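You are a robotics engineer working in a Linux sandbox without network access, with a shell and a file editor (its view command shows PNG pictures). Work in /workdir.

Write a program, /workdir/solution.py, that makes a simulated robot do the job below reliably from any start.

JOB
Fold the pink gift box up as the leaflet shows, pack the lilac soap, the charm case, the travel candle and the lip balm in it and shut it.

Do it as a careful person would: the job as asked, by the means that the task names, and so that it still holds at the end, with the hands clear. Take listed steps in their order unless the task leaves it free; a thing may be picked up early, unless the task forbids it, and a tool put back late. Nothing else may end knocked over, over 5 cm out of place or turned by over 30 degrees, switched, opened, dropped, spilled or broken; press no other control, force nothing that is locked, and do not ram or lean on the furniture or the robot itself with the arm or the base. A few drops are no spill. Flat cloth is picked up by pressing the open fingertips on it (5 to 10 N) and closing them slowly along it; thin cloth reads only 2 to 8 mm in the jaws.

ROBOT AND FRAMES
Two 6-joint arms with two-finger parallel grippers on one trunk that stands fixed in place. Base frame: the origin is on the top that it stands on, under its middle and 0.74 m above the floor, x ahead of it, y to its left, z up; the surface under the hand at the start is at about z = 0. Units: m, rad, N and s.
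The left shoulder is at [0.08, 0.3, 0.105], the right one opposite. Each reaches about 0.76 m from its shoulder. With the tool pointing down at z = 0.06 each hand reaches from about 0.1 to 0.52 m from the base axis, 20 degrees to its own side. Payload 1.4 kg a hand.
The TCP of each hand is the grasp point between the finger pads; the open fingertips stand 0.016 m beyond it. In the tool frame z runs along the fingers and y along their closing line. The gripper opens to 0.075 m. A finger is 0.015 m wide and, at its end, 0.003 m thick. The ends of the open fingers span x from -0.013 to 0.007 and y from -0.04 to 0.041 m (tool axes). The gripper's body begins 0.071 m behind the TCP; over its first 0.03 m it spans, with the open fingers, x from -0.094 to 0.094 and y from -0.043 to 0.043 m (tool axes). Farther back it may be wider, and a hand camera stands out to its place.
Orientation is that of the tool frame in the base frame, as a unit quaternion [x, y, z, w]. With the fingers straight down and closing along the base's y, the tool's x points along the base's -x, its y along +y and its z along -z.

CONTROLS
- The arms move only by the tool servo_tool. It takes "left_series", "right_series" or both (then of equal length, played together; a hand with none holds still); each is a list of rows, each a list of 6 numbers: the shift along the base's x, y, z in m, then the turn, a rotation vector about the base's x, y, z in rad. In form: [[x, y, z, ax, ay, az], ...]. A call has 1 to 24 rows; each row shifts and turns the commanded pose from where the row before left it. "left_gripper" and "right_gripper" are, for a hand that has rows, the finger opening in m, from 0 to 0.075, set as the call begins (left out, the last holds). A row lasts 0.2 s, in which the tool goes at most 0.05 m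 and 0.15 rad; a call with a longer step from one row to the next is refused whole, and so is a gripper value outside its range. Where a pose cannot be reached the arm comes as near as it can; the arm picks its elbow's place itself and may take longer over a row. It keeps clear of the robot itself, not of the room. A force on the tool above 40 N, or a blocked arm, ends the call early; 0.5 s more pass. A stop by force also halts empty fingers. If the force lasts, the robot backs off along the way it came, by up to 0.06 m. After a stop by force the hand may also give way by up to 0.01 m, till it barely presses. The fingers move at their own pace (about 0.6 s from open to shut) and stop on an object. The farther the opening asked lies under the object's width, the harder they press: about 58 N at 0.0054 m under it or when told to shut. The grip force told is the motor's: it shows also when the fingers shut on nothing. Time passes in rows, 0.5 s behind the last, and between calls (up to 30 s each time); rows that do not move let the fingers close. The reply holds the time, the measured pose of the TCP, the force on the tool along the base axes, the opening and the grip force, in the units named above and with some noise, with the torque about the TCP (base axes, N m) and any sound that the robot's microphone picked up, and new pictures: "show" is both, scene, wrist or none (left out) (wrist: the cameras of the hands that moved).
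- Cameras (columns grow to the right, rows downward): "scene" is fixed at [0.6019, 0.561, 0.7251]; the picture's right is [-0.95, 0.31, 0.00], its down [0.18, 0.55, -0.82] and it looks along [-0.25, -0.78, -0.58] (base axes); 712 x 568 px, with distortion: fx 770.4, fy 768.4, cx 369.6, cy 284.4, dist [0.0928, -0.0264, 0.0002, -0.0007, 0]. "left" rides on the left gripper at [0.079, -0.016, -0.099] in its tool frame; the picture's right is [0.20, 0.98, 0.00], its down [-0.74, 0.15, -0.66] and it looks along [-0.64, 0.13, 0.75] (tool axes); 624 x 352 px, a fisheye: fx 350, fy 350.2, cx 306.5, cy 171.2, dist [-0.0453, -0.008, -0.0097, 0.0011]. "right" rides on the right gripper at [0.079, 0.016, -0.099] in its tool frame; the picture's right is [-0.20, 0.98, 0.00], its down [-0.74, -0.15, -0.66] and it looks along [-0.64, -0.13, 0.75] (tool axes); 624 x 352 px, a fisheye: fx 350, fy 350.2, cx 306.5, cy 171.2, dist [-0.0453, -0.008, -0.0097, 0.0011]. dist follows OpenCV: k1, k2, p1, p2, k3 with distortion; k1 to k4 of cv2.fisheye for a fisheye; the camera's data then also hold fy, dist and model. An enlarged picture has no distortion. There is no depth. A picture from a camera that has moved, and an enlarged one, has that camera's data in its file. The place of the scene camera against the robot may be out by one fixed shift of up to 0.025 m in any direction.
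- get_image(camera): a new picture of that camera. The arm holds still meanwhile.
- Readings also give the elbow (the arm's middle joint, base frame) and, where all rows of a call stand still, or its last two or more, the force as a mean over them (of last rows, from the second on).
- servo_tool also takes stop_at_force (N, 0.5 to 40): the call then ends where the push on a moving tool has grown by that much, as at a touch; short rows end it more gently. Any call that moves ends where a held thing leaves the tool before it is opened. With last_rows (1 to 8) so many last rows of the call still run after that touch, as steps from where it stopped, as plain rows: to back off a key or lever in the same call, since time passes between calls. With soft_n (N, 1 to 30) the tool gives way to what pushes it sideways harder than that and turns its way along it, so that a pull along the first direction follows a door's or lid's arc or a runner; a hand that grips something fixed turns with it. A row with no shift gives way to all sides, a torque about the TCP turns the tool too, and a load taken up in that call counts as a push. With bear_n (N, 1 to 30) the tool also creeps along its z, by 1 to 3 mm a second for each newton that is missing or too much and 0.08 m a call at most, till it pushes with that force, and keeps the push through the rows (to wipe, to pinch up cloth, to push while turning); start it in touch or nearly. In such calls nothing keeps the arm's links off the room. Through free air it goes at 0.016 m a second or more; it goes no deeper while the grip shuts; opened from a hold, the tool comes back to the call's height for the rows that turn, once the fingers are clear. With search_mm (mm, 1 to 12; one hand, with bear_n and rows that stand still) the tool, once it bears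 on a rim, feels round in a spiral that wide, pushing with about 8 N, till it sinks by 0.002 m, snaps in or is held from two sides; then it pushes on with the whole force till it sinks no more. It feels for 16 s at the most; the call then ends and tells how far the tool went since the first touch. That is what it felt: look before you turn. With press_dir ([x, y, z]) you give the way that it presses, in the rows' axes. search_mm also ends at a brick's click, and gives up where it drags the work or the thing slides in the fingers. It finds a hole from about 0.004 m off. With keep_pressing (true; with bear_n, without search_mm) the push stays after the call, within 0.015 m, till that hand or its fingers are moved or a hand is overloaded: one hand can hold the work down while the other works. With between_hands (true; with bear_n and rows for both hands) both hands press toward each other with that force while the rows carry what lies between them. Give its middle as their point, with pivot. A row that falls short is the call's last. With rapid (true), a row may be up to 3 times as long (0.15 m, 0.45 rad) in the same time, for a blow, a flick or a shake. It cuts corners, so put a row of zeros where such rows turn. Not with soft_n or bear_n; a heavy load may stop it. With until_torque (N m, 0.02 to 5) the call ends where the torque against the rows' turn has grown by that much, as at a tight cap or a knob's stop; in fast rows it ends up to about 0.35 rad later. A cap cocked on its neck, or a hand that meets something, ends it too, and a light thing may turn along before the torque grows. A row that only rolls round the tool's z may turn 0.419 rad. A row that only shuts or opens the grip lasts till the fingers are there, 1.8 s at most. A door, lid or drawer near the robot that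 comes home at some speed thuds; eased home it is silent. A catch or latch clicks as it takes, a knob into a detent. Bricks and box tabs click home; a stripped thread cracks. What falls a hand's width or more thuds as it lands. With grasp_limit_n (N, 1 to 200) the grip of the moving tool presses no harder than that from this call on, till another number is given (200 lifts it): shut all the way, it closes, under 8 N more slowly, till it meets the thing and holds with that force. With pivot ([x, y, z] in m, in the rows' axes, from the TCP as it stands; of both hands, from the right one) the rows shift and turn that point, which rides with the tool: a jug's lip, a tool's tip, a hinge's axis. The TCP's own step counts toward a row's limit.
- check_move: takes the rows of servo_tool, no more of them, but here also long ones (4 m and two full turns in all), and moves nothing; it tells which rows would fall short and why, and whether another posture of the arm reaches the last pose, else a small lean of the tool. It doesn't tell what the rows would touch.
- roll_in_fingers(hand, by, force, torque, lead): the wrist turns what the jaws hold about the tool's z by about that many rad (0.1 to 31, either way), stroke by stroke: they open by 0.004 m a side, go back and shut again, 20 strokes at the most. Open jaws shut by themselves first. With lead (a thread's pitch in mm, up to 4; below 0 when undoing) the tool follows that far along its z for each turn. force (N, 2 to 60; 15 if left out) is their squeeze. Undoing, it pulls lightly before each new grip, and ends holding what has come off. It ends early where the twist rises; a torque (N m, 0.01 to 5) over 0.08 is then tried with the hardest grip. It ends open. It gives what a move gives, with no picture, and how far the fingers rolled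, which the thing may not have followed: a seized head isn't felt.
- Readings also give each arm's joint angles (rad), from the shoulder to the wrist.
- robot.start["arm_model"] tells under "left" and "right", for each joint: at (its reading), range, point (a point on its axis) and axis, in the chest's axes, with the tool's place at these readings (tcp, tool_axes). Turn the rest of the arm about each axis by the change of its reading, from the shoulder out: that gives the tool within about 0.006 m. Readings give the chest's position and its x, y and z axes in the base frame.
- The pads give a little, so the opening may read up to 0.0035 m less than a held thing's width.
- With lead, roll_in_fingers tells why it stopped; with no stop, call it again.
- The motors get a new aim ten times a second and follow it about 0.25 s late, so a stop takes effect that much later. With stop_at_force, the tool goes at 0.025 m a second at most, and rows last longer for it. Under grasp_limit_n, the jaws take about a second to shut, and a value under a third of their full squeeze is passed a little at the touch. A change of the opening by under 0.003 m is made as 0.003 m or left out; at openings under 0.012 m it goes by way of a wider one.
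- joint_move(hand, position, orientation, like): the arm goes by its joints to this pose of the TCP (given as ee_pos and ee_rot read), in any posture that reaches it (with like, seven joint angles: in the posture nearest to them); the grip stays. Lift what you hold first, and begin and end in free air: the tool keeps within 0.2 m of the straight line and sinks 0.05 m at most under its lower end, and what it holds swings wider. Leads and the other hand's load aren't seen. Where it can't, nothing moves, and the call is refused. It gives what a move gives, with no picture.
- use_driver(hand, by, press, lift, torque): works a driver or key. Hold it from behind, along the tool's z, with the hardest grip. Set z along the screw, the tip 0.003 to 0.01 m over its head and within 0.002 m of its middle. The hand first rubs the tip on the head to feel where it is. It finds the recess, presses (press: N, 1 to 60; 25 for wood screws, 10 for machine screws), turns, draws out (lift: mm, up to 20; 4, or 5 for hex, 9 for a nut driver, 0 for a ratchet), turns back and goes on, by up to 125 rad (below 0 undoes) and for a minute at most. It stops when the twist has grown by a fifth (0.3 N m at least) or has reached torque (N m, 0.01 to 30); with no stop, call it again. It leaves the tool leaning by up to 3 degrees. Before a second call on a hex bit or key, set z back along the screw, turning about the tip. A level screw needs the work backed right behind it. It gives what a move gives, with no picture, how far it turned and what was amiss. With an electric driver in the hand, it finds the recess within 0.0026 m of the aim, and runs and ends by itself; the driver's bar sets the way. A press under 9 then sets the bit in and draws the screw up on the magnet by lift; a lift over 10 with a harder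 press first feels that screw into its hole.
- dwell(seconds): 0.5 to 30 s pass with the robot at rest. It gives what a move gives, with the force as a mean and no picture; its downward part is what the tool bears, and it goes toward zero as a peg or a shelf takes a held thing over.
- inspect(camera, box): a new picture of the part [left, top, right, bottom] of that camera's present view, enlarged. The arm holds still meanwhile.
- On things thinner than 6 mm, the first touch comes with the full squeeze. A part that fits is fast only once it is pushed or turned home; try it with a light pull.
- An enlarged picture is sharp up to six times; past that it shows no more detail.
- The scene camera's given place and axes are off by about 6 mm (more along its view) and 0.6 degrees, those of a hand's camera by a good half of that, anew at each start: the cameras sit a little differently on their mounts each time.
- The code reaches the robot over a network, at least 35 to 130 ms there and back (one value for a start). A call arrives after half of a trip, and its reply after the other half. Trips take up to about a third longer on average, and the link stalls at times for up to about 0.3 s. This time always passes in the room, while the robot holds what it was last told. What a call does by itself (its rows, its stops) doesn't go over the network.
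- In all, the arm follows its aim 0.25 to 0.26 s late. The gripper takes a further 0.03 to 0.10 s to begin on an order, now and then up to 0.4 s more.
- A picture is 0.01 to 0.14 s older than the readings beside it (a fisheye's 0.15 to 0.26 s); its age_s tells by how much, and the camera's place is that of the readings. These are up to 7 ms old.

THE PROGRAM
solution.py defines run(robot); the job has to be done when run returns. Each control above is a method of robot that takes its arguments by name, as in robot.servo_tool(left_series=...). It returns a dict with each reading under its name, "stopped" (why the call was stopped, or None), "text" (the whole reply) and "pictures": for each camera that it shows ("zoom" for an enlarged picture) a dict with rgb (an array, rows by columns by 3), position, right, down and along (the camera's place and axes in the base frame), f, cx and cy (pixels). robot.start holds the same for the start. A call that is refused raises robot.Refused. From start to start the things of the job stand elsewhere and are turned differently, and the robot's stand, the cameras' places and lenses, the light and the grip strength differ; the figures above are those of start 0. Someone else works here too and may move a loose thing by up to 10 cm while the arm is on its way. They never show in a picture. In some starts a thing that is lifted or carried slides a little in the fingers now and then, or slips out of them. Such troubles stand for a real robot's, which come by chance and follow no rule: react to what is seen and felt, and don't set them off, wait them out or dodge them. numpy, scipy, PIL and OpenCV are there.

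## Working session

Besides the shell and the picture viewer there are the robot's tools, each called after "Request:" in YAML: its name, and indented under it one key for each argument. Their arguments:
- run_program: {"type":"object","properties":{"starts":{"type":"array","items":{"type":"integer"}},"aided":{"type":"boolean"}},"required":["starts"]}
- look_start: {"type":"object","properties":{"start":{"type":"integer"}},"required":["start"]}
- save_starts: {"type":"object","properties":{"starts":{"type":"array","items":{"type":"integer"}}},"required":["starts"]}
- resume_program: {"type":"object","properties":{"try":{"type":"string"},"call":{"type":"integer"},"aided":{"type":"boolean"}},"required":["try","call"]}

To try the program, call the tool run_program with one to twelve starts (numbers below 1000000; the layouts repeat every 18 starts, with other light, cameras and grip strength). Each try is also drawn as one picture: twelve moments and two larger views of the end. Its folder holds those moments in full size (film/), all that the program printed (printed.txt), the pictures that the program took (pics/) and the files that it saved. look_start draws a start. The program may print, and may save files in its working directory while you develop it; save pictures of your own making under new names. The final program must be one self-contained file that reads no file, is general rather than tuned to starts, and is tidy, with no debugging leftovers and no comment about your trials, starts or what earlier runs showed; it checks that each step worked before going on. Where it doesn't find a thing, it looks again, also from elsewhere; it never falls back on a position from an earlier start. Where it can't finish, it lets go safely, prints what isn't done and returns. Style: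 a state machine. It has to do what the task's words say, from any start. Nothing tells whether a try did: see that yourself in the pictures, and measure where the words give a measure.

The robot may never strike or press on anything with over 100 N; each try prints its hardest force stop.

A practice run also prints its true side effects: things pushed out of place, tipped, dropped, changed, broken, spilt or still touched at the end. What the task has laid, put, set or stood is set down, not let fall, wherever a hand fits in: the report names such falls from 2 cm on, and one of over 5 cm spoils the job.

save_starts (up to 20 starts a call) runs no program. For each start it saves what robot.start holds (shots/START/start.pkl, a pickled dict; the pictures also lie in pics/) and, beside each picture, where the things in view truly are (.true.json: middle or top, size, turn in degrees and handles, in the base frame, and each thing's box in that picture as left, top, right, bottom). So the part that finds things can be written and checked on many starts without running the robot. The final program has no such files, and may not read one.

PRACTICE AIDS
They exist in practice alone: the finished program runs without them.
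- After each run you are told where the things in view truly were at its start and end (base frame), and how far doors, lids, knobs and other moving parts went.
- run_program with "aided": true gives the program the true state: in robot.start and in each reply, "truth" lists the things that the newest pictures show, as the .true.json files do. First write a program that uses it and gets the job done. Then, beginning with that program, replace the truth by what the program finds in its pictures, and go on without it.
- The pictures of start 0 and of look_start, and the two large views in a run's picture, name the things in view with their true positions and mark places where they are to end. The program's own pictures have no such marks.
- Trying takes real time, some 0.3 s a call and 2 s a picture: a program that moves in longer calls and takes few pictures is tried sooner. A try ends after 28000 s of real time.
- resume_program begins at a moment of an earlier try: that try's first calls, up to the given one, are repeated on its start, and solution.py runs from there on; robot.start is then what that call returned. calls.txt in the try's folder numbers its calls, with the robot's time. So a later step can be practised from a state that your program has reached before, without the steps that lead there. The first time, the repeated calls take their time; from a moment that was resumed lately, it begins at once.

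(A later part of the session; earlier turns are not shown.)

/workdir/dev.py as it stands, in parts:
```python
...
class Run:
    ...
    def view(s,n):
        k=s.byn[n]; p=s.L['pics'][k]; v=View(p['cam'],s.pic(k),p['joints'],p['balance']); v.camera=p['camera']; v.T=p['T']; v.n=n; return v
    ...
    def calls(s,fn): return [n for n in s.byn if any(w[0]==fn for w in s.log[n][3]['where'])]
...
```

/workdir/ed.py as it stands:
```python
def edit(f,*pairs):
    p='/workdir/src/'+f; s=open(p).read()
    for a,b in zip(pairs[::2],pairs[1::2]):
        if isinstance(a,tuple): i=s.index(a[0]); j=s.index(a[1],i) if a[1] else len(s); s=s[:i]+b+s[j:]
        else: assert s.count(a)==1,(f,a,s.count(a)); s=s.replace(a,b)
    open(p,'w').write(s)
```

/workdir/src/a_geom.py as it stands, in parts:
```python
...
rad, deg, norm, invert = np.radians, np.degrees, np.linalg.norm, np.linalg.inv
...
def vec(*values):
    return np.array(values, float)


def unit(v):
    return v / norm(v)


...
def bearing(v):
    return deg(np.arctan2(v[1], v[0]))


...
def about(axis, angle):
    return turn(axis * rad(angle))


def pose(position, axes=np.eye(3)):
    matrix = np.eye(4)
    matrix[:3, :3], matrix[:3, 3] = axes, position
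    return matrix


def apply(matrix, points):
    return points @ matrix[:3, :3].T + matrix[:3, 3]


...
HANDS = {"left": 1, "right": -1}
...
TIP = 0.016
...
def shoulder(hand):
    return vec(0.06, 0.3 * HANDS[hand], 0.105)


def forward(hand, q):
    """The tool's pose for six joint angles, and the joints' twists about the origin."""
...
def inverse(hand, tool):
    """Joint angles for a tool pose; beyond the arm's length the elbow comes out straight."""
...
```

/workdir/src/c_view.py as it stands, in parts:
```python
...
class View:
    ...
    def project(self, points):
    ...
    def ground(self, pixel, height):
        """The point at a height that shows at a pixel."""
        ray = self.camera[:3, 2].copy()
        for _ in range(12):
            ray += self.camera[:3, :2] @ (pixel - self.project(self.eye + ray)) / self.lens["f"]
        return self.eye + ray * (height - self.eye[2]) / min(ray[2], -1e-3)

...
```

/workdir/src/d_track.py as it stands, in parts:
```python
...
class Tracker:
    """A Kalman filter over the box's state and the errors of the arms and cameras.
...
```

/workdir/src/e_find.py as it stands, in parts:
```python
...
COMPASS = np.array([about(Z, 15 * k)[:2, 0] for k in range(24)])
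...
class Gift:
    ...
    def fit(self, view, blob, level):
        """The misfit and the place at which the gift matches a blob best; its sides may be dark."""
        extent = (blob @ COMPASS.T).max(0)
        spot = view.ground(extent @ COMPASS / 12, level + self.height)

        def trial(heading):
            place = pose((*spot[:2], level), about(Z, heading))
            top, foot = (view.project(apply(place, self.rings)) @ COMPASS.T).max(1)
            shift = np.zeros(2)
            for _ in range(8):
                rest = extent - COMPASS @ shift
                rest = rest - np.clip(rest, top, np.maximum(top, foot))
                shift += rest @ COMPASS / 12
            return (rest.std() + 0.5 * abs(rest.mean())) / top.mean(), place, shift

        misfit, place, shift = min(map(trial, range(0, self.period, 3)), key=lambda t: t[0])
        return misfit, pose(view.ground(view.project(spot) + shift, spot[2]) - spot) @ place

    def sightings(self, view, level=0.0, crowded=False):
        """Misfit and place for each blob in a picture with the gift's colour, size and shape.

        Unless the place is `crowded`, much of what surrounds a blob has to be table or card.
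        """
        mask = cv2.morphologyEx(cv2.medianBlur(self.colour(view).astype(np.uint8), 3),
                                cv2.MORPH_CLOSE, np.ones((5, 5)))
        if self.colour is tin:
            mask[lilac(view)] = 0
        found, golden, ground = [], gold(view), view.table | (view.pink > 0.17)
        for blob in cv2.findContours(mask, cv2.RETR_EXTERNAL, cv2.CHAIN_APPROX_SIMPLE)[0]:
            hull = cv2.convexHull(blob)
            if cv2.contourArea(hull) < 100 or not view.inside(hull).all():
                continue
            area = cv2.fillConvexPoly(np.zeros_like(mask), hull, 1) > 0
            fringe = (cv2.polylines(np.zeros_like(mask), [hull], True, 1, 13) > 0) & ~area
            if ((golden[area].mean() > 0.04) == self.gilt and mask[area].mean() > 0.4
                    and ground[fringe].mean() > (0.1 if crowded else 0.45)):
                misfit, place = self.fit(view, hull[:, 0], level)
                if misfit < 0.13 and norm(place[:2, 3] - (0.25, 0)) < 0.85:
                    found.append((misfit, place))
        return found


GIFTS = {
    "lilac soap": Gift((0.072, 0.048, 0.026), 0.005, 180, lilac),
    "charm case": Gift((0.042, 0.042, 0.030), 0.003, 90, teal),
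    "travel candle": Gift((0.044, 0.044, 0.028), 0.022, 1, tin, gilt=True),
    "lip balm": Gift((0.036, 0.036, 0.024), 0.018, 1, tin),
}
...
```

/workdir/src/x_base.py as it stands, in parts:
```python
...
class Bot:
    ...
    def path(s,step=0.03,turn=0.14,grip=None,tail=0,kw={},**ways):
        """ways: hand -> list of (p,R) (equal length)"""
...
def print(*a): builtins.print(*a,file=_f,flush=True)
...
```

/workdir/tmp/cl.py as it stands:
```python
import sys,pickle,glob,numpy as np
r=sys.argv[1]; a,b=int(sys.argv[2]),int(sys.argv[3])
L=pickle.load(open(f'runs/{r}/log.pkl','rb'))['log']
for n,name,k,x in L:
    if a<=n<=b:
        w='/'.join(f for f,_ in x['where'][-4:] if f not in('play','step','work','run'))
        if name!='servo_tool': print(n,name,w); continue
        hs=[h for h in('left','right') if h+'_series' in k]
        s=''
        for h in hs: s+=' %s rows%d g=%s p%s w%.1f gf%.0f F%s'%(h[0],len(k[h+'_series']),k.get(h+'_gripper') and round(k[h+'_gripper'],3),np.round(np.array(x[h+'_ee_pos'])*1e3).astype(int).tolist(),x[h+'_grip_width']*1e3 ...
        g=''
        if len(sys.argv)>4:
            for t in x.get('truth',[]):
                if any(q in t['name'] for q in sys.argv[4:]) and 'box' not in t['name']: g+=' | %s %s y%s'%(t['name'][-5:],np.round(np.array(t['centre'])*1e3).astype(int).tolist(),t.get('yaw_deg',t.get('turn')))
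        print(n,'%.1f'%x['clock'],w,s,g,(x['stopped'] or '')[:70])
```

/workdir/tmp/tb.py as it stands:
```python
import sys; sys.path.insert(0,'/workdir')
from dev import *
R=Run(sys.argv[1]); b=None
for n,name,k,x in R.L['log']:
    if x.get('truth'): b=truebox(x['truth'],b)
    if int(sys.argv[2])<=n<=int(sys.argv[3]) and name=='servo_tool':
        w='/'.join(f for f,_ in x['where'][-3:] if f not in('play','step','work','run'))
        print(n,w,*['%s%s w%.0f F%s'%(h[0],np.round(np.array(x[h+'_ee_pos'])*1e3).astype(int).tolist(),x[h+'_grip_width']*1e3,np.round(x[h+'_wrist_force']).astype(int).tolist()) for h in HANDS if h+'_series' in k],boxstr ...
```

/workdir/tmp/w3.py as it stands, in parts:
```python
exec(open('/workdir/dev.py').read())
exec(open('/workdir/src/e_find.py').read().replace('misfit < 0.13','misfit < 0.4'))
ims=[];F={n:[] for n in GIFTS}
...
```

```bash
cd /workdir && cat > tmp/pk.py <<'EOF'
# pick errors: gift centre in the (estimated) tool frame just before/after the grip
import sys; sys.path.insert(0,'/workdir')
from dev import *
for d in sorted(glob.glob('/workdir/runs/'+sys.argv[1]+'*')):
    R=Run(d.split('/')[-1]); T={}; prev=None; t=Tracker()
    for n,name,k,x in R.L['log']:
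        T.update({q['name']:q for q in x.get('truth',[]) if q['name'] in GIFTS})
        for l in R.L['looks']:
            if l['n']>=n: t.errors=l['errors']; break
        fn=[f for f,_ in x['where']]
        if name=='servo_tool':
            h=[h for h in HANDS if h+'_series' in k][0]
            tool=t.tool(h,inverse(h,pose(x[h+'_ee_pos'],Rotation.from_quat(x[h+'_ee_rot']).as_matrix())))
            if 'pick' in fn and 'grip' in fn:
                tl,TT=prev; tip=apply(tl,TIP*Z); g=min(TT,key=lambda g:norm(tip-TT[g]['centre'])); lean=deg(np.arcsin(-tl[2,0]))
                A=about(Z,bearing(tl[:,1])-90); e=A.T@(vec(*TT[g]['centre'])-tip); e2=A.T@(vec(*T[g]['centre'])-apply(tool,TIP*Z))
                print(d[-7:],n,fn[3] if fn[3]!='step' else fn[4],g[:5],'lean %.0f r %.2f'%(lean,norm((tip-shoulder(h))[:2])),'gift-tip',(e[:2]*1e3).round(),'after',(e2[:2]*1e3).round(),'tipz %.0f w %.0f'%(tip[2]*1e3,x[h+'_grip_width']*1e3))
            prev=tool,dict(T)
EOF
python3 tmp/pk.py 07[56] | grep -E "trave|lip"
```

```text
start20 88 clear_table trave lean 40 r 0.25 gift-tip [3. 6.] after [3. 1.] tipz 11 w 43
start20 109 clear_table lip b lean 40 r 0.28 gift-tip [-4.  7.] after [-4.  2.] tipz 11 w 35
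start22 105 clear_table trave lean 40 r 0.46 gift-tip [-12.   6.] after [-14.  -1.] tipz 7 w 42
start22 125 clear_table lip b lean 40 r 0.39 gift-tip [14. 49.] after [14. 49.] tipz 11 w 0
start22 156 clear_table lip b lean 40 r 0.45 gift-tip [-18.   6.] after [-17.  -1.] tipz 12 w 34
start22 724 pack trave lean 40 r 0.58 gift-tip [-7. -6.] after [ -8. -10.] tipz 14 w 42
start22 751 pack lip b lean 40 r 0.57 gift-tip [-14.  -5.] after [-14. -11.] tipz 15 w 34
start38 68 clear_table trave lean 40 r 0.25 gift-tip [3. 1.] after [ 2. -0.] tipz 13 w 43
start38 88 clear_table lip b lean 40 r 0.27 gift-tip [-1. -2.] after [-0. -0.] tipz 10 w 35
start38 736 pack trave lean 40 r 0.59 gift-tip [10.  9.] after [9. 7.] tipz 11 w 40
start38 763 pack trave lean -0 r 0.30 gift-tip [0. 6.] after [0. 5.] tipz 9 w 42
start38 789 pack lip b lean 39 r 0.57 gift-tip [ 0. 10.] after [0. 5.] tipz 10 w 34
start56 67 clear_table trave lean 40 r 0.25 gift-tip [-6. -1.] after [-6.  2.] tipz 14 w 42
start56 87 clear_table lip b lean 40 r 0.28 gift-tip [-12.   0.] after [-12.   1.] tipz 15 w 34
start58 106 clear_table trave lean 40 r 0.44 gift-tip [-4. -2.] after [-4. -3.] tipz 11 w 42
start58 125 clear_table lip b lean 40 r 0.38 gift-tip [-11.   3.] after [-11.   0.] tipz 9 w 34
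start74 67 clear_table trave lean 40 r 0.24 gift-tip [ 1. -1.] after [1. 1.] tipz 15 w 43
start74 87 clear_table lip b lean 40 r 0.27 gift-tip [-4. -3.] after [-4.  1.] tipz 13 w 34
start74 754 pack trave lean 40 r 0.58 gift-tip [12.  7.] after [31.  6.] tipz 12 w 0
start74 787 pack trave lean 39 r 0.60 gift-tip [12.  6.] after [29.  3.] tipz 10 w 0
start92 68 clear_table trave lean 40 r 0.25 gift-tip [-3. -1.] after [-3. -1.] tipz 13 w 43
start92 88 clear_table lip b lean 40 r 0.27 gift-tip [-7. -2.] after [-7. -1.] tipz 13 w 34
start92 716 pack trave lean 40 r 0.59 gift-tip [6. 8.] after [6. 4.] tipz 10 w 41
start92 742 pack trave lean -0 r 0.29 gift-tip [-1.  6.] after [-1.  3.] tipz 10 w 42
start92 767 pack lip b lean 40 r 0.57 gift-tip [-4. 10.] after [-4.  3.] tipz 13 w 34
start94 129 clear_table trave lean 40 r 0.45 gift-tip [-4.  0.] after [-3.  3.] tipz 15 w 42
start94 151 clear_table lip b lean 40 r 0.39 gift-tip [-25.   2.] after [-62.   9.] tipz 18 w 0
start94 182 clear_table lip b lean 40 r 0.37 gift-tip [-22.   3.] after [-21.   2.] tipz 15 w 33
start94 791 pack trave lean 40 r 0.58 gift-tip [-7. -3.] after [-8. -3.] tipz 11 w 42
start94 818 pack lip b lean 40 r 0.61 gift-tip [-9. -1.] after [-10.  -3.] tipz 11 w 34
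```

```bash
cd /workdir && python3 tmp/cl.py 076_start94 56 61 'charm case'| cut -c1-140; python3 tmp/cl.py 076_start94 691 696 'lilac soap'| cut -c1-140;  python3 tmp/cl.py 076_start94 757 762 'candle'| cut -c1-140; python3 tmp/cl.py 076_start74 743 755 'candle'| cut -c1-140; python3 tmp/cl.py 076_start94 140 151 'lip'| cut -c1-140; python3 tmp/tb.py 076_start56 248 251; python3 - <<'EOF'
from dev import *
for d in sorted(glob.glob('runs/07[456]*')):
    R=Run(d[5:]); s=pickle.loads(R.L['snaps'][-1][1]); print(d, round(s['edge'],3), round(s.get('depth',0),3), deg(s['errors'][18:24]).round(1))
EOF
```

```text
56 73.1 carry/hover/travel  r rows22 g=0.075 p[24, -102, 77] w75.1 gf0 F[0, 2, 0]  |  case [37, -109, 15] yNone 
57 get_image carry/hover/picture/picture
58 74.1 pick/pick/move  r rows2 g=0.066 p[43, -110, 66] w65.9 gf0 F[0, 2, 1]  |  case [37, -109, 15] yNone 
59 75.0 pick/pick/lower  r rows2 g=None p[44, -109, 51] w65.9 gf0 F[0, -1, 1]  |  case [37, -109, 15] yNone 
60 76.0 pick/pick/lower  r rows2 g=None p[44, -110, 24] w65.9 gf0 F[0, 1, 1]  |  case [37, -109, 15] yNone 
61 77.0 pick/pick/lower  r rows2 g=None p[43, -111, 18] w65.9 gf0 F[-1, 0, 1]  |  case [37, -109, 15] yNone stopped in row 2 (right hand): t
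691 1054.5 hover/make_way/pose_arms  l rows13 g=0.075 p[130, 159, 225] w74.7 gf0 F[0, 0, 0]  |  soap [630, -347, 13] yNone 
692 1059.1 carry/hover/travel  r rows20 g=0.075 p[576, -381, 81] w74.7 gf0 F[1, 0, 1]  |  soap [630, -347, 13] yNone 
693 get_image carry/hover/picture/picture
694 1060.3 pick/pick/move  r rows3 g=0.072 p[620, -355, 68] w71.8 gf0 F[-5, 1, -2]  |  soap [630, -347, 13] yNone 
695 1061.1 pick/pick/lower  r rows1 g=None p[621, -355, 60] w71.8 gf0 F[2, 0, 1]  |  soap [630, -347, 13] yNone 
696 1061.8 pick/pick/lower  r rows1 g=None p[621, -356, 61] w71.8 gf0 F[-4, 2, -2]  |  soap [630, -347, 13] yNone 
757 1155.2 hover/make_way/pose_arms  l rows13 g=0.075 p[131, 159, 225] w74.7 gf0 F[-1, -1, 1]  | andle [583, -526, 14] yNone 
758 1158.6 carry/hover/travel  r rows14 g=0.075 p[556, -475, 82] w75.1 gf0 F[-1, 2, 0]  | andle [583, -526, 14] yNone 
759 get_image carry/hover/picture/picture
760 1160.0 pick/pick/move  r rows4 g=0.068 p[582, -526, 68] w68.1 gf0 F[-5, 2, -1]  | andle [583, -526, 14] yNone 
761 1160.8 pick/pick/lower  r rows1 g=None p[584, -526, 60] w68.1 gf0 F[-2, 0, 0]  | andle [583, -526, 14] yNone 
762 1161.5 pick/pick/lower  r rows1 g=None p[585, -525, 62] w68.1 gf0 F[-2, 0, 0]  | andle [583, -526, 14] yNone 
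743 1210.4 hover/make_way/pose_arms  l rows13 g=0.075 p[132, 156, 225] w74.9 gf0 F[1, 0, 0]  | andle [636, -447, 14] yNone 
744 1214.4 carry/hover/travel  r rows17 g=0.075 p[561, -443, 82] w74.9 gf0 F[2, -1, 0]  | andle [636, -447, 14] yNone 
745 get_image carry/hover/picture/picture
746 1216.0 pick/pick/move  r rows4 g=0.068 p[612, -451, 67] w67.9 gf0 F[-5, 1, -1]  | andle [636, -447, 14] yNone 
747 1216.9 pick/pick/lower  r rows2 g=None p[615, -451, 56] w67.9 gf0 F[-2, 0, 0]  | andle [636, -447, 14] yNone 
748 1218.2 pick/pick/lower  r rows3 g=None p[614, -449, 22] w67.9 gf0 F[0, 0, 0]  | andle [636, -447, 14] yNone 
749 1219.2 pick/pick/lower  r rows2 g=None p[614, -448, 17] w67.9 gf0 F[-4, 1, 10]  | andle [636, -447, 14] yNone 
750 1220.0 pick/pick/lower  r rows1 g=None p[614, -449, 18] w67.9 gf0 F[0, 1, 1]  | andle [636, -447, 14] yNone 
751 1221.0 pick/pick/move  r rows1 g=None p[612, -450, 19] w67.9 gf0 F[2, -1, 0]  | andle [636, -447, 14] yNone 
752 1221.8 pick/pick/settle  r rows1 g=None p[610, -449, 20] w67.9 gf0 F[-1, 0, 0]  | andle [636, -447, 14] yNone 
753 1222.6 pick/pick/settle  r rows1 g=None p[613, -449, 22] w67.9 gf0 F[4, -1, -1]  | andle [636, -447, 14] yNone 
754 1223.8 pick/pick/grip  r rows1 g=0.0 p[614, -449, 22] w0.0 gf41 F[1, -1, 0]  | andle [655, -448, 14] yNone 
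755 get_image recover/zoom/picture/picture
140 get_image carry/hover/picture/picture
141 176.9 carry/hover/travel  r rows3 g=0.075 p[273, -569, 68] w75.1 gf0 F[0, 1, 0]  |  balm [280, -601, 12] yNone 
142 get_image carry/hover/picture/picture
143 178.3 pick/pick/move  r rows4 g=0.06 p[276, -620, 57] w59.9 gf0 F[-1, 2, 0]  |  balm [280, -601, 12] yNone 
144 179.3 pick/pick/lower  r rows2 g=None p[279, -625, 45] w59.9 gf0 F[1, -1, 2]  |  balm [280, -601, 12] yNone 
145 180.2 pick/pick/lower  r rows2 g=None p[279, -624, 18] w59.9 gf0 F[1, 3, 4]  |  balm [280, -601, 12] yNone 
146 181.2 pick/pick/lower  r rows2 g=None p[279, -623, 16] w59.9 gf0 F[-2, 9, 16]  |  balm [280, -601, 12] yNone 
147 181.9 pick/pick/lower  r rows1 g=None p[280, -623, 18] w59.9 gf0 F[-1, 0, 2]  |  balm [280, -601, 12] yNone 
148 182.6 pick/pick/move  r rows1 g=None p[278, -616, 20] w59.9 gf0 F[2, -1, -1]  |  balm [280, -601, 12] yNone 
149 183.4 pick/pick/settle  r rows1 g=None p[278, -612, 22] w59.9 gf0 F[1, 0, -1]  |  balm [280, -601, 12] yNone 
150 184.1 pick/pick/settle  r rows1 g=None p[279, -613, 25] w59.9 gf0 F[1, 0, -1]  |  balm [280, -601, 12] yNone 
151 185.6 pick/pick/grip  r rows1 g=0.0 p[281, -615, 27] w0.0 gf39 F[2, -1, 0]  |  balm [289, -566, 12] yNone 
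248 slide_on/travel r[177, -529, 10] w44 F[0, 0, 1] (356,-489,2) h74 s-44 
249 slide_on/settle r[177, -525, 8] w44 F[0, 0, 1] (356,-489,2) h74 s-44 
250 lift_sides/slide_on r[204, -538, 12] w44 F[0, 0, 0] (356,-489,2) h74 s-44 stopped in row 3 (left hand): the force on the tool passed i
runs/074_start20 0.226 0.276 [ 0.1  0.6 -0.  -0.3 -0.6  0.2]
runs/074_start22 0.276 0.236 [-0.5  0.8  0.4 -1.   1.2  0.8]
runs/074_start28 0.375 0 [-0.1  0.2  0.1 -0.7  2.1 -1.9]
runs/075_start20 0.222 0.276 [-0.3 -0.4  0.7 -0.4 -0.4  0.6]
runs/075_start22 0.269 0.233 [ 0.5 -0.   1.2 -1.3  1.   1.1]
runs/076_start38 0.208 0.272 [-0.3 -0.3  0.1  0.1 -0.4  0.2]
runs/076_start40 0.272 0.236 [-0.5 -0.2  1.  -0.5  1.3  0.4]
runs/076_start56 0.202 0.272 [-0.3 -0.2 -0.3  0.4 -0.4  0.9]
runs/076_start58 0.265 0.237 [ 0.7 -0.   0.6 -0.9  1.   1. ]
runs/076_start74 0.2 0.276 [-0.4 -0.4  0.1  0.2 -0.4  0.6]
runs/076_start76 0.272 0.237 [-0.4  0.3  1.1 -1.5  1.2  0.7]
runs/076_start92 0.211 0.272 [-0.4 -0.3  0.2 -0.1 -0.3  0.7]
runs/076_start94 0.267 0.236 [ 0.3 -0.2  0.8 -0.9  1.   1.1]
```

```bash
cd /workdir && cat > tmp/sz.py <<'EOF'
import sys; sys.path.insert(0,'/workdir')
from dev import *
out=[]
for d in sorted(glob.glob('/workdir/runs/'+sys.argv[1]+'*')):
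    R=Run(d.split('/')[-1]); cal=min(R.calls('calibrate') or [9999])
    for n in R.calls('hover'):
        if n+1 not in R.log or 'pick' not in [f for f,_ in R.log[n+1][3]['where']]: continue
        v=R.view(n); tool=forward(v.name,v.joints)[0]; lean=deg(np.arcsin(-tool[2,0]))
        if lean<float(sys.argv[2]): continue
        P=apply(tool,TIP*Z)-(0.015+.001*lean)*unit(tool[:3,0]*(1,1,0)); g=min(v.T,key=lambda g:norm((P-v.T[g]['centre'])[:2])); C=vec(*v.T[g]['centre']); z0=C[2]-GIFTS[g].height/2
        A=about(Z,bearing(tool[:,1])-90); res=[]
        for lv in np.arange(-.024,.0241,.003):
            s=[(m,p) for m,p in GIFTS[g].sightings(v,z0+lv,True) if norm(p[:2,3]-C[:2])<.12]
            if s: m,p=min(s,key=lambda x:x[0]); res.append((m,lv,A.T@(p[:3,3]-C)*1e3))
        if not res: continue
        b=min(res,key=lambda r:r[0]); z=min(res,key=lambda r:abs(r[1]))
        print(d[-7:],n,'cal' if n>cal else 'raw',g[:5],'lean %.0f r %.2f'%(lean,norm((C-shoulder(v.name))[:2])),'ground',z[2][:2].round(),'m %.3f'%z[0],'size',b[2][:2].round(),'lv %.0f m %.3f'%(b[1]*1e3,b[0]),flush=True)
EOF
export OMP_NUM_THREADS=1; python3 tmp/sz.py '07[56]_start[2-5]' 30 > tmp/o1.txt & python3 tmp/sz.py '076_start[7-9]' 30 > tmp/o2.txt; wait; cat tmp/o1.txt tmp/o2.txt | sort -k4,4 -s
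```

```text
start20 59 raw charm lean 40 r 0.48 ground [-13.  -4.] m 0.086 size [ 32. -11.] lv -15 m 0.007
start22 78 raw charm lean 40 r 0.23 ground [-7. -2.] m 0.089 size [ 41. -10.] lv -15 m 0.013
start22 689 cal charm lean 40 r 0.59 ground [-11.   9.] m 0.083 size [24.  6.] lv -12 m 0.018
start38 39 raw charm lean 39 r 0.48 ground [-10.  -3.] m 0.095 size [ 41. -10.] lv -15 m 0.010
start38 678 cal charm lean 41 r 0.59 ground [-6. -9.] m 0.059 size [ 32. -16.] lv -12 m 0.009
start56 39 raw charm lean 39 r 0.48 ground [ 6. -4.] m 0.070 size [40. -9.] lv -9 m 0.011
start58 79 raw charm lean 40 r 0.23 ground [-13.  -2.] m 0.105 size [34. -8.] lv -15 m 0.012
start74 39 raw charm lean 40 r 0.48 ground [-10.  -6.] m 0.097 size [ 41. -12.] lv -15 m 0.010
start74 694 cal charm lean 40 r 0.59 ground [ -5. -10.] m 0.066 size [ 34. -15.] lv -12 m 0.014
start92 40 raw charm lean 39 r 0.48 ground [ 5. -3.] m 0.070 size [48. -9.] lv -12 m 0.015
start92 681 cal charm lean 40 r 0.58 ground [-6. -6.] m 0.074 size [ 33. -12.] lv -12 m 0.011
start94 103 raw charm lean 40 r 0.23 ground [15. -2.] m 0.063 size [46. -6.] lv -9 m 0.010
start94 734 cal charm lean 39 r 0.55 ground [-3.  8.] m 0.068 size [35.  5.] lv -12 m 0.013
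start20 20 raw lilac lean 38 r 0.47 ground [-21.  -1.] m 0.125 size [30. -4.] lv -18 m 0.012
start22 39 raw lilac lean 38 r 0.23 ground [-8. -3.] m 0.088 size [36. -9.] lv -15 m 0.017
start22 661 cal lilac lean 39 r 0.57 ground [-7.  6.] m 0.096 size [40.  1.] lv -15 m 0.013
start38 20 raw lilac lean 39 r 0.47 ground [-15.  -3.] m 0.119 size [39. -5.] lv -18 m 0.016
start38 626 cal lilac lean 41 r 0.58 ground [-18.  -7.] m 0.095 size [ 27. -15.] lv -15 m 0.016
start40 39 raw lilac lean 38 r 0.24 ground [-20.   6.] m 0.122 size [29.  2.] lv -18 m 0.016
start56 20 raw lilac lean 39 r 0.47 ground [ 1. -3.] m 0.080 size [40. -5.] lv -12 m 0.012
start58 40 raw lilac lean 38 r 0.23 ground [-10.   3.] m 0.107 size [34. -1.] lv -15 m 0.016
start74 20 raw lilac lean 39 r 0.47 ground [-10.  -5.] m 0.112 size [40. -8.] lv -18 m 0.018
start74 641 cal lilac lean 40 r 0.58 ground [-16.  -7.] m 0.088 size [ 37. -15.] lv -18 m 0.012
start76 39 raw lilac lean 38 r 0.23 ground [-21.   2.] m 0.120 size [27. -2.] lv -18 m 0.021
start92 20 raw lilac lean 38 r 0.47 ground [ 1. -1.] m 0.085 size [40. -2.] lv -12 m 0.012
start92 629 cal lilac lean 40 r 0.57 ground [-14.  -6.] m 0.094 size [ 29. -13.] lv -15 m 0.017
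start94 39 raw lilac lean 38 r 0.23 ground [-0.  6.] m 0.080 size [36.  3.] lv -12 m 0.012
start94 693 cal lilac lean 39 r 0.57 ground [-7.  7.] m 0.055 size [35.  2.] lv -15 m 0.010
start94 705 cal lilac lean 39 r 0.57 ground [-5.  6.] m 0.069 size [37.  1.] lv -15 m 0.010
start20 100 raw lip b lean 41 r 0.27 ground [-8. -4.] m 0.073 size [ 8. -6.] lv -6 m 0.019
start22 116 raw lip b lean 40 r 0.37 ground [14. -4.] m 0.028 size [14. -4.] lv -0 m 0.028
start22 147 raw lip b lean 39 r 0.43 ground [ 8. -6.] m 0.037 size [16. -6.] lv -3 m 0.014
start22 742 cal lip b lean 40 r 0.55 ground [3. 6.] m 0.044 size [11.  6.] lv -3 m 0.020
start38 80 raw lip b lean 40 r 0.27 ground [-5.  2.] m 0.068 size [13.  0.] lv -6 m 0.017
start38 780 cal lip b lean 41 r 0.57 ground [ -4. -10.] m 0.102 size [ 20. -14.] lv -9 m 0.032
start56 79 raw lip b lean 41 r 0.27 ground [12. -0.] m 0.029 size [20. -1.] lv -3 m 0.013
start58 117 raw lip b lean 40 r 0.37 ground [ 4. -3.] m 0.012 size [ 4. -3.] lv -0 m 0.012
start74 79 raw lip b lean 40 r 0.27 ground [2. 2.] m 0.054 size [18.  0.] lv -6 m 0.019
start92 80 raw lip b lean 40 r 0.27 ground [3. 2.] m 0.056 size [20.  1.] lv -6 m 0.024
start92 758 cal lip b lean 40 r 0.57 ground [ 0. -9.] m 0.059 size [ 16. -11.] lv -6 m 0.019
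start94 142 raw lip b lean 40 r 0.37 ground [32. -3.] m 0.054 size [15. -2.] lv 6 m 0.014
start94 174 raw lip b lean 40 r 0.35 ground [29. -3.] m 0.049 size [12. -2.] lv 6 m 0.012
start94 809 cal lip b lean 40 r 0.60 ground [8. 1.] m 0.019 size [8. 1.] lv -0 m 0.019
start20 79 raw trave lean 40 r 0.25 ground [-15.  -4.] m 0.087 size [12. -6.] lv -9 m 0.017
start22 97 raw trave lean 39 r 0.44 ground [-1. -5.] m 0.088 size [28. -8.] lv -9 m 0.032
start22 715 cal trave lean 40 r 0.57 ground [-2.  7.] m 0.064 size [16.  6.] lv -6 m 0.022
start38 59 raw trave lean 40 r 0.25 ground [-8.  0.] m 0.083 size [20. -2.] lv -9 m 0.013
start38 727 cal trave lean 41 r 0.60 ground [-13.  -8.] m 0.106 size [ 32. -15.] lv -15 m 0.030
start56 59 raw trave lean 40 r 0.25 ground [ 5. -0.] m 0.064 size [25. -1.] lv -6 m 0.021
start58 98 raw trave lean 38 r 0.44 ground [-6.  2.] m 0.080 size [25. -1.] lv -9 m 0.010
start74 59 raw trave lean 40 r 0.25 ground [-1.  1.] m 0.078 size [28. -1.] lv -9 m 0.018
start74 745 cal trave lean 40 r 0.59 ground [-13.  -7.] m 0.096 size [ 20. -11.] lv -12 m 0.027
start74 778 cal trave lean 40 r 0.61 ground [-10.  -7.] m 0.090 size [ 23. -12.] lv -12 m 0.031
start92 60 raw trave lean 40 r 0.25 ground [-2.  2.] m 0.076 size [28.  1.] lv -9 m 0.014
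start92 707 cal trave lean 40 r 0.60 ground [-9. -7.] m 0.103 size [ 28. -13.] lv -12 m 0.037
start94 121 raw trave lean 38 r 0.44 ground [ 9. -2.] m 0.070 size [29. -5.] lv -6 m 0.034
start94 759 cal trave lean 40 r 0.57 ground [ 3. -1.] m 0.038 size [12. -2.] lv -3 m 0.016
start94 771 cal trave lean 40 r 0.57 ground [2. 4.] m 0.070 size [18.  3.] lv -6 m 0.053
start94 783 cal trave lean 40 r 0.57 ground [3. 2.] m 0.034 size [12.  1.] lv -3 m 0.015
```

```bash
cd /workdir && python3 - <<'EOF'
from ed import edit
edit('e_find.py',('        spot = view.ground(extent','    def sightings'),'''        spot = view.ground(extent @ COMPASS / 12, level + 0.6 * self.height) + 0.4 * self.height * Z

        def trial(heading):
            place = pose((*spot[:2], level), about(Z, heading))
            top, foot = (view.project(apply(place, self.rings)) @ COMPASS.T).max(1)
            shift = np.zeros(2)
            for _ in range(8):
                rest = extent - COMPASS @ shift
                rest = rest - np.clip(rest, top, np.maximum(top, foot))
                shift += rest @ COMPASS / 12
            return (rest.std() + 0.5 * abs(rest.mean())) / top.mean(), place, shift

        misfit, place, shift = min(map(trial, range(0, self.period, 3)), key=lambda t: t[0])
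        return misfit, pose(view.ground(view.project(spot) + shift, spot[2]) - spot) @ place

''')
EOF
export OMP_NUM_THREADS=1; python3 tmp/sz.py '07[56]_start[2-5]' 30 > tmp/o1.txt & python3 tmp/sz.py '076_start[7-9]' 30 > tmp/o2.txt; wait; cat tmp/o1.txt tmp/o2.txt | sort -k4,4 -s | sed 's/lean .. //; s/start//'
```

```text
20 59 raw charm r 0.48 ground [-5. -5.] m 0.021 size [ 4. -6.] lv -3 m 0.014
22 78 raw charm r 0.23 ground [ 2. -3.] m 0.018 size [11. -5.] lv -3 m 0.009
22 689 cal charm r 0.59 ground [-3.  8.] m 0.021 size [6. 7.] lv -3 m 0.015
38 39 raw charm r 0.48 ground [-0. -4.] m 0.017 size [10. -6.] lv -3 m 0.010
38 678 cal charm r 0.59 ground [  3. -10.] m 0.008 size [  3. -10.] lv -0 m 0.008
56 39 raw charm r 0.48 ground [17. -6.] m 0.005 size [17. -6.] lv -0 m 0.005
58 79 raw charm r 0.23 ground [-5. -3.] m 0.033 size [14. -6.] lv -6 m 0.015
74 39 raw charm r 0.48 ground [-0. -7.] m 0.022 size [10. -8.] lv -3 m 0.013
74 694 cal charm r 0.59 ground [  4. -11.] m 0.018 size [ 13. -12.] lv -3 m 0.013
92 40 raw charm r 0.48 ground [15. -5.] m 0.011 size [15. -5.] lv -0 m 0.011
92 681 cal charm r 0.58 ground [ 3. -7.] m 0.017 size [13. -9.] lv -3 m 0.008
94 103 raw charm r 0.23 ground [25. -3.] m 0.010 size [25. -3.] lv -0 m 0.010
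94 734 cal charm r 0.55 ground [6. 7.] m 0.010 size [6. 7.] lv -0 m 0.010
20 20 raw lilac r 0.47 ground [-14.  -1.] m 0.058 size [12. -3.] lv -9 m 0.013
22 39 raw lilac r 0.23 ground [ 0. -4.] m 0.034 size [18. -6.] lv -6 m 0.013
22 661 cal lilac r 0.57 ground [2. 5.] m 0.031 size [30.  2.] lv -9 m 0.013
38 20 raw lilac r 0.47 ground [-8. -3.] m 0.052 size [20. -4.] lv -9 m 0.014
38 626 cal lilac r 0.58 ground [-10.  -8.] m 0.035 size [ 18. -13.] lv -9 m 0.015
40 39 raw lilac r 0.24 ground [-14.   6.] m 0.057 size [11.  4.] lv -9 m 0.015
56 20 raw lilac r 0.47 ground [11. -3.] m 0.026 size [20. -4.] lv -3 m 0.014
58 40 raw lilac r 0.23 ground [-3.  2.] m 0.043 size [15.  1.] lv -6 m 0.013
74 20 raw lilac r 0.47 ground [-3. -5.] m 0.053 size [22. -7.] lv -9 m 0.017
74 641 cal lilac r 0.58 ground [-9. -8.] m 0.035 size [ 18. -12.] lv -9 m 0.015
76 39 raw lilac r 0.23 ground [-15.   2.] m 0.055 size [10. -0.] lv -9 m 0.016
92 20 raw lilac r 0.47 ground [11. -1.] m 0.027 size [20. -2.] lv -3 m 0.015
92 629 cal lilac r 0.57 ground [-7. -7.] m 0.039 size [ 11. -10.] lv -6 m 0.015
94 39 raw lilac r 0.23 ground [8. 5.] m 0.024 size [18.  4.] lv -3 m 0.014
94 693 cal lilac r 0.57 ground [1. 6.] m 0.020 size [9. 5.] lv -3 m 0.010
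94 705 cal lilac r 0.57 ground [2. 5.] m 0.020 size [19.  3.] lv -6 m 0.012
20 100 raw lip b r 0.27 ground [-5. -5.] m 0.026 size [-5. -5.] lv -0 m 0.026
22 116 raw lip b r 0.37 ground [19. -5.] m 0.079 size [-8. -1.] lv 9 m 0.027
22 147 raw lip b r 0.43 ground [10. -6.] m 0.068 size [-5. -4.] lv 6 m 0.020
22 742 cal lip b r 0.55 ground [5. 6.] m 0.055 size [-1.  7.] lv 3 m 0.022
38 80 raw lip b r 0.27 ground [-1.  1.] m 0.029 size [-9.  2.] lv 3 m 0.026
38 780 cal lip b r 0.57 ground [ -0. -10.] m 0.039 size [ -0. -10.] lv -0 m 0.039
56 79 raw lip b r 0.27 ground [14.  0.] m 0.078 size [-2.  1.] lv 6 m 0.017
58 117 raw lip b r 0.37 ground [ 9. -4.] m 0.062 size [-18.   0.] lv 9 m 0.019
74 79 raw lip b r 0.27 ground [4. 2.] m 0.049 size [-3.  2.] lv 3 m 0.021
92 80 raw lip b r 0.27 ground [6. 2.] m 0.052 size [-2.  2.] lv 3 m 0.023
92 758 cal lip b r 0.57 ground [  3. -10.] m 0.036 size [-4. -8.] lv 3 m 0.029
94 142 raw lip b r 0.37 ground [28. -3.] m 0.104 size [-6. -1.] lv 15 m 0.022
94 174 raw lip b r 0.35 ground [34. -3.] m 0.128 size [-1. -1.] lv 12 m 0.015
94 809 cal lip b r 0.60 ground [10.  0.] m 0.076 size [-3.  1.] lv 6 m 0.015
20 79 raw trave r 0.25 ground [-8. -5.] m 0.022 size [-8. -5.] lv -0 m 0.022
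22 97 raw trave r 0.44 ground [ 6. -6.] m 0.043 size [ 6. -6.] lv -0 m 0.043
22 715 cal trave r 0.57 ground [2. 7.] m 0.043 size [-4.  7.] lv 3 m 0.024
38 59 raw trave r 0.25 ground [-1.  0.] m 0.017 size [-1.  0.] lv -0 m 0.017
38 727 cal trave r 0.60 ground [-7. -9.] m 0.049 size [  2. -10.] lv -3 m 0.037
56 59 raw trave r 0.25 ground [11. -1.] m 0.038 size [3. 0.] lv 3 m 0.023
58 98 raw trave r 0.44 ground [1. 2.] m 0.025 size [1. 2.] lv -0 m 0.025
74 59 raw trave r 0.25 ground [5. 1.] m 0.031 size [5. 1.] lv -0 m 0.031
74 745 cal trave r 0.59 ground [-7. -8.] m 0.043 size [ 1. -9.] lv -3 m 0.032
74 778 cal trave r 0.61 ground [-4. -8.] m 0.044 size [ 4. -9.] lv -3 m 0.036
92 60 raw trave r 0.25 ground [5. 2.] m 0.027 size [5. 2.] lv -0 m 0.027
92 707 cal trave r 0.60 ground [-2. -8.] m 0.054 size [  7. -10.] lv -3 m 0.043
94 121 raw trave r 0.44 ground [14. -3.] m 0.062 size [ 6. -2.] lv 3 m 0.037
94 759 cal trave r 0.57 ground [ 5. -1.] m 0.071 size [-8.  0.] lv 6 m 0.019
94 771 cal trave r 0.57 ground [6. 4.] m 0.077 size [-1.  4.] lv 3 m 0.056
94 783 cal trave r 0.57 ground [5. 2.] m 0.060 size [-7.  3.] lv 6 m 0.019
```

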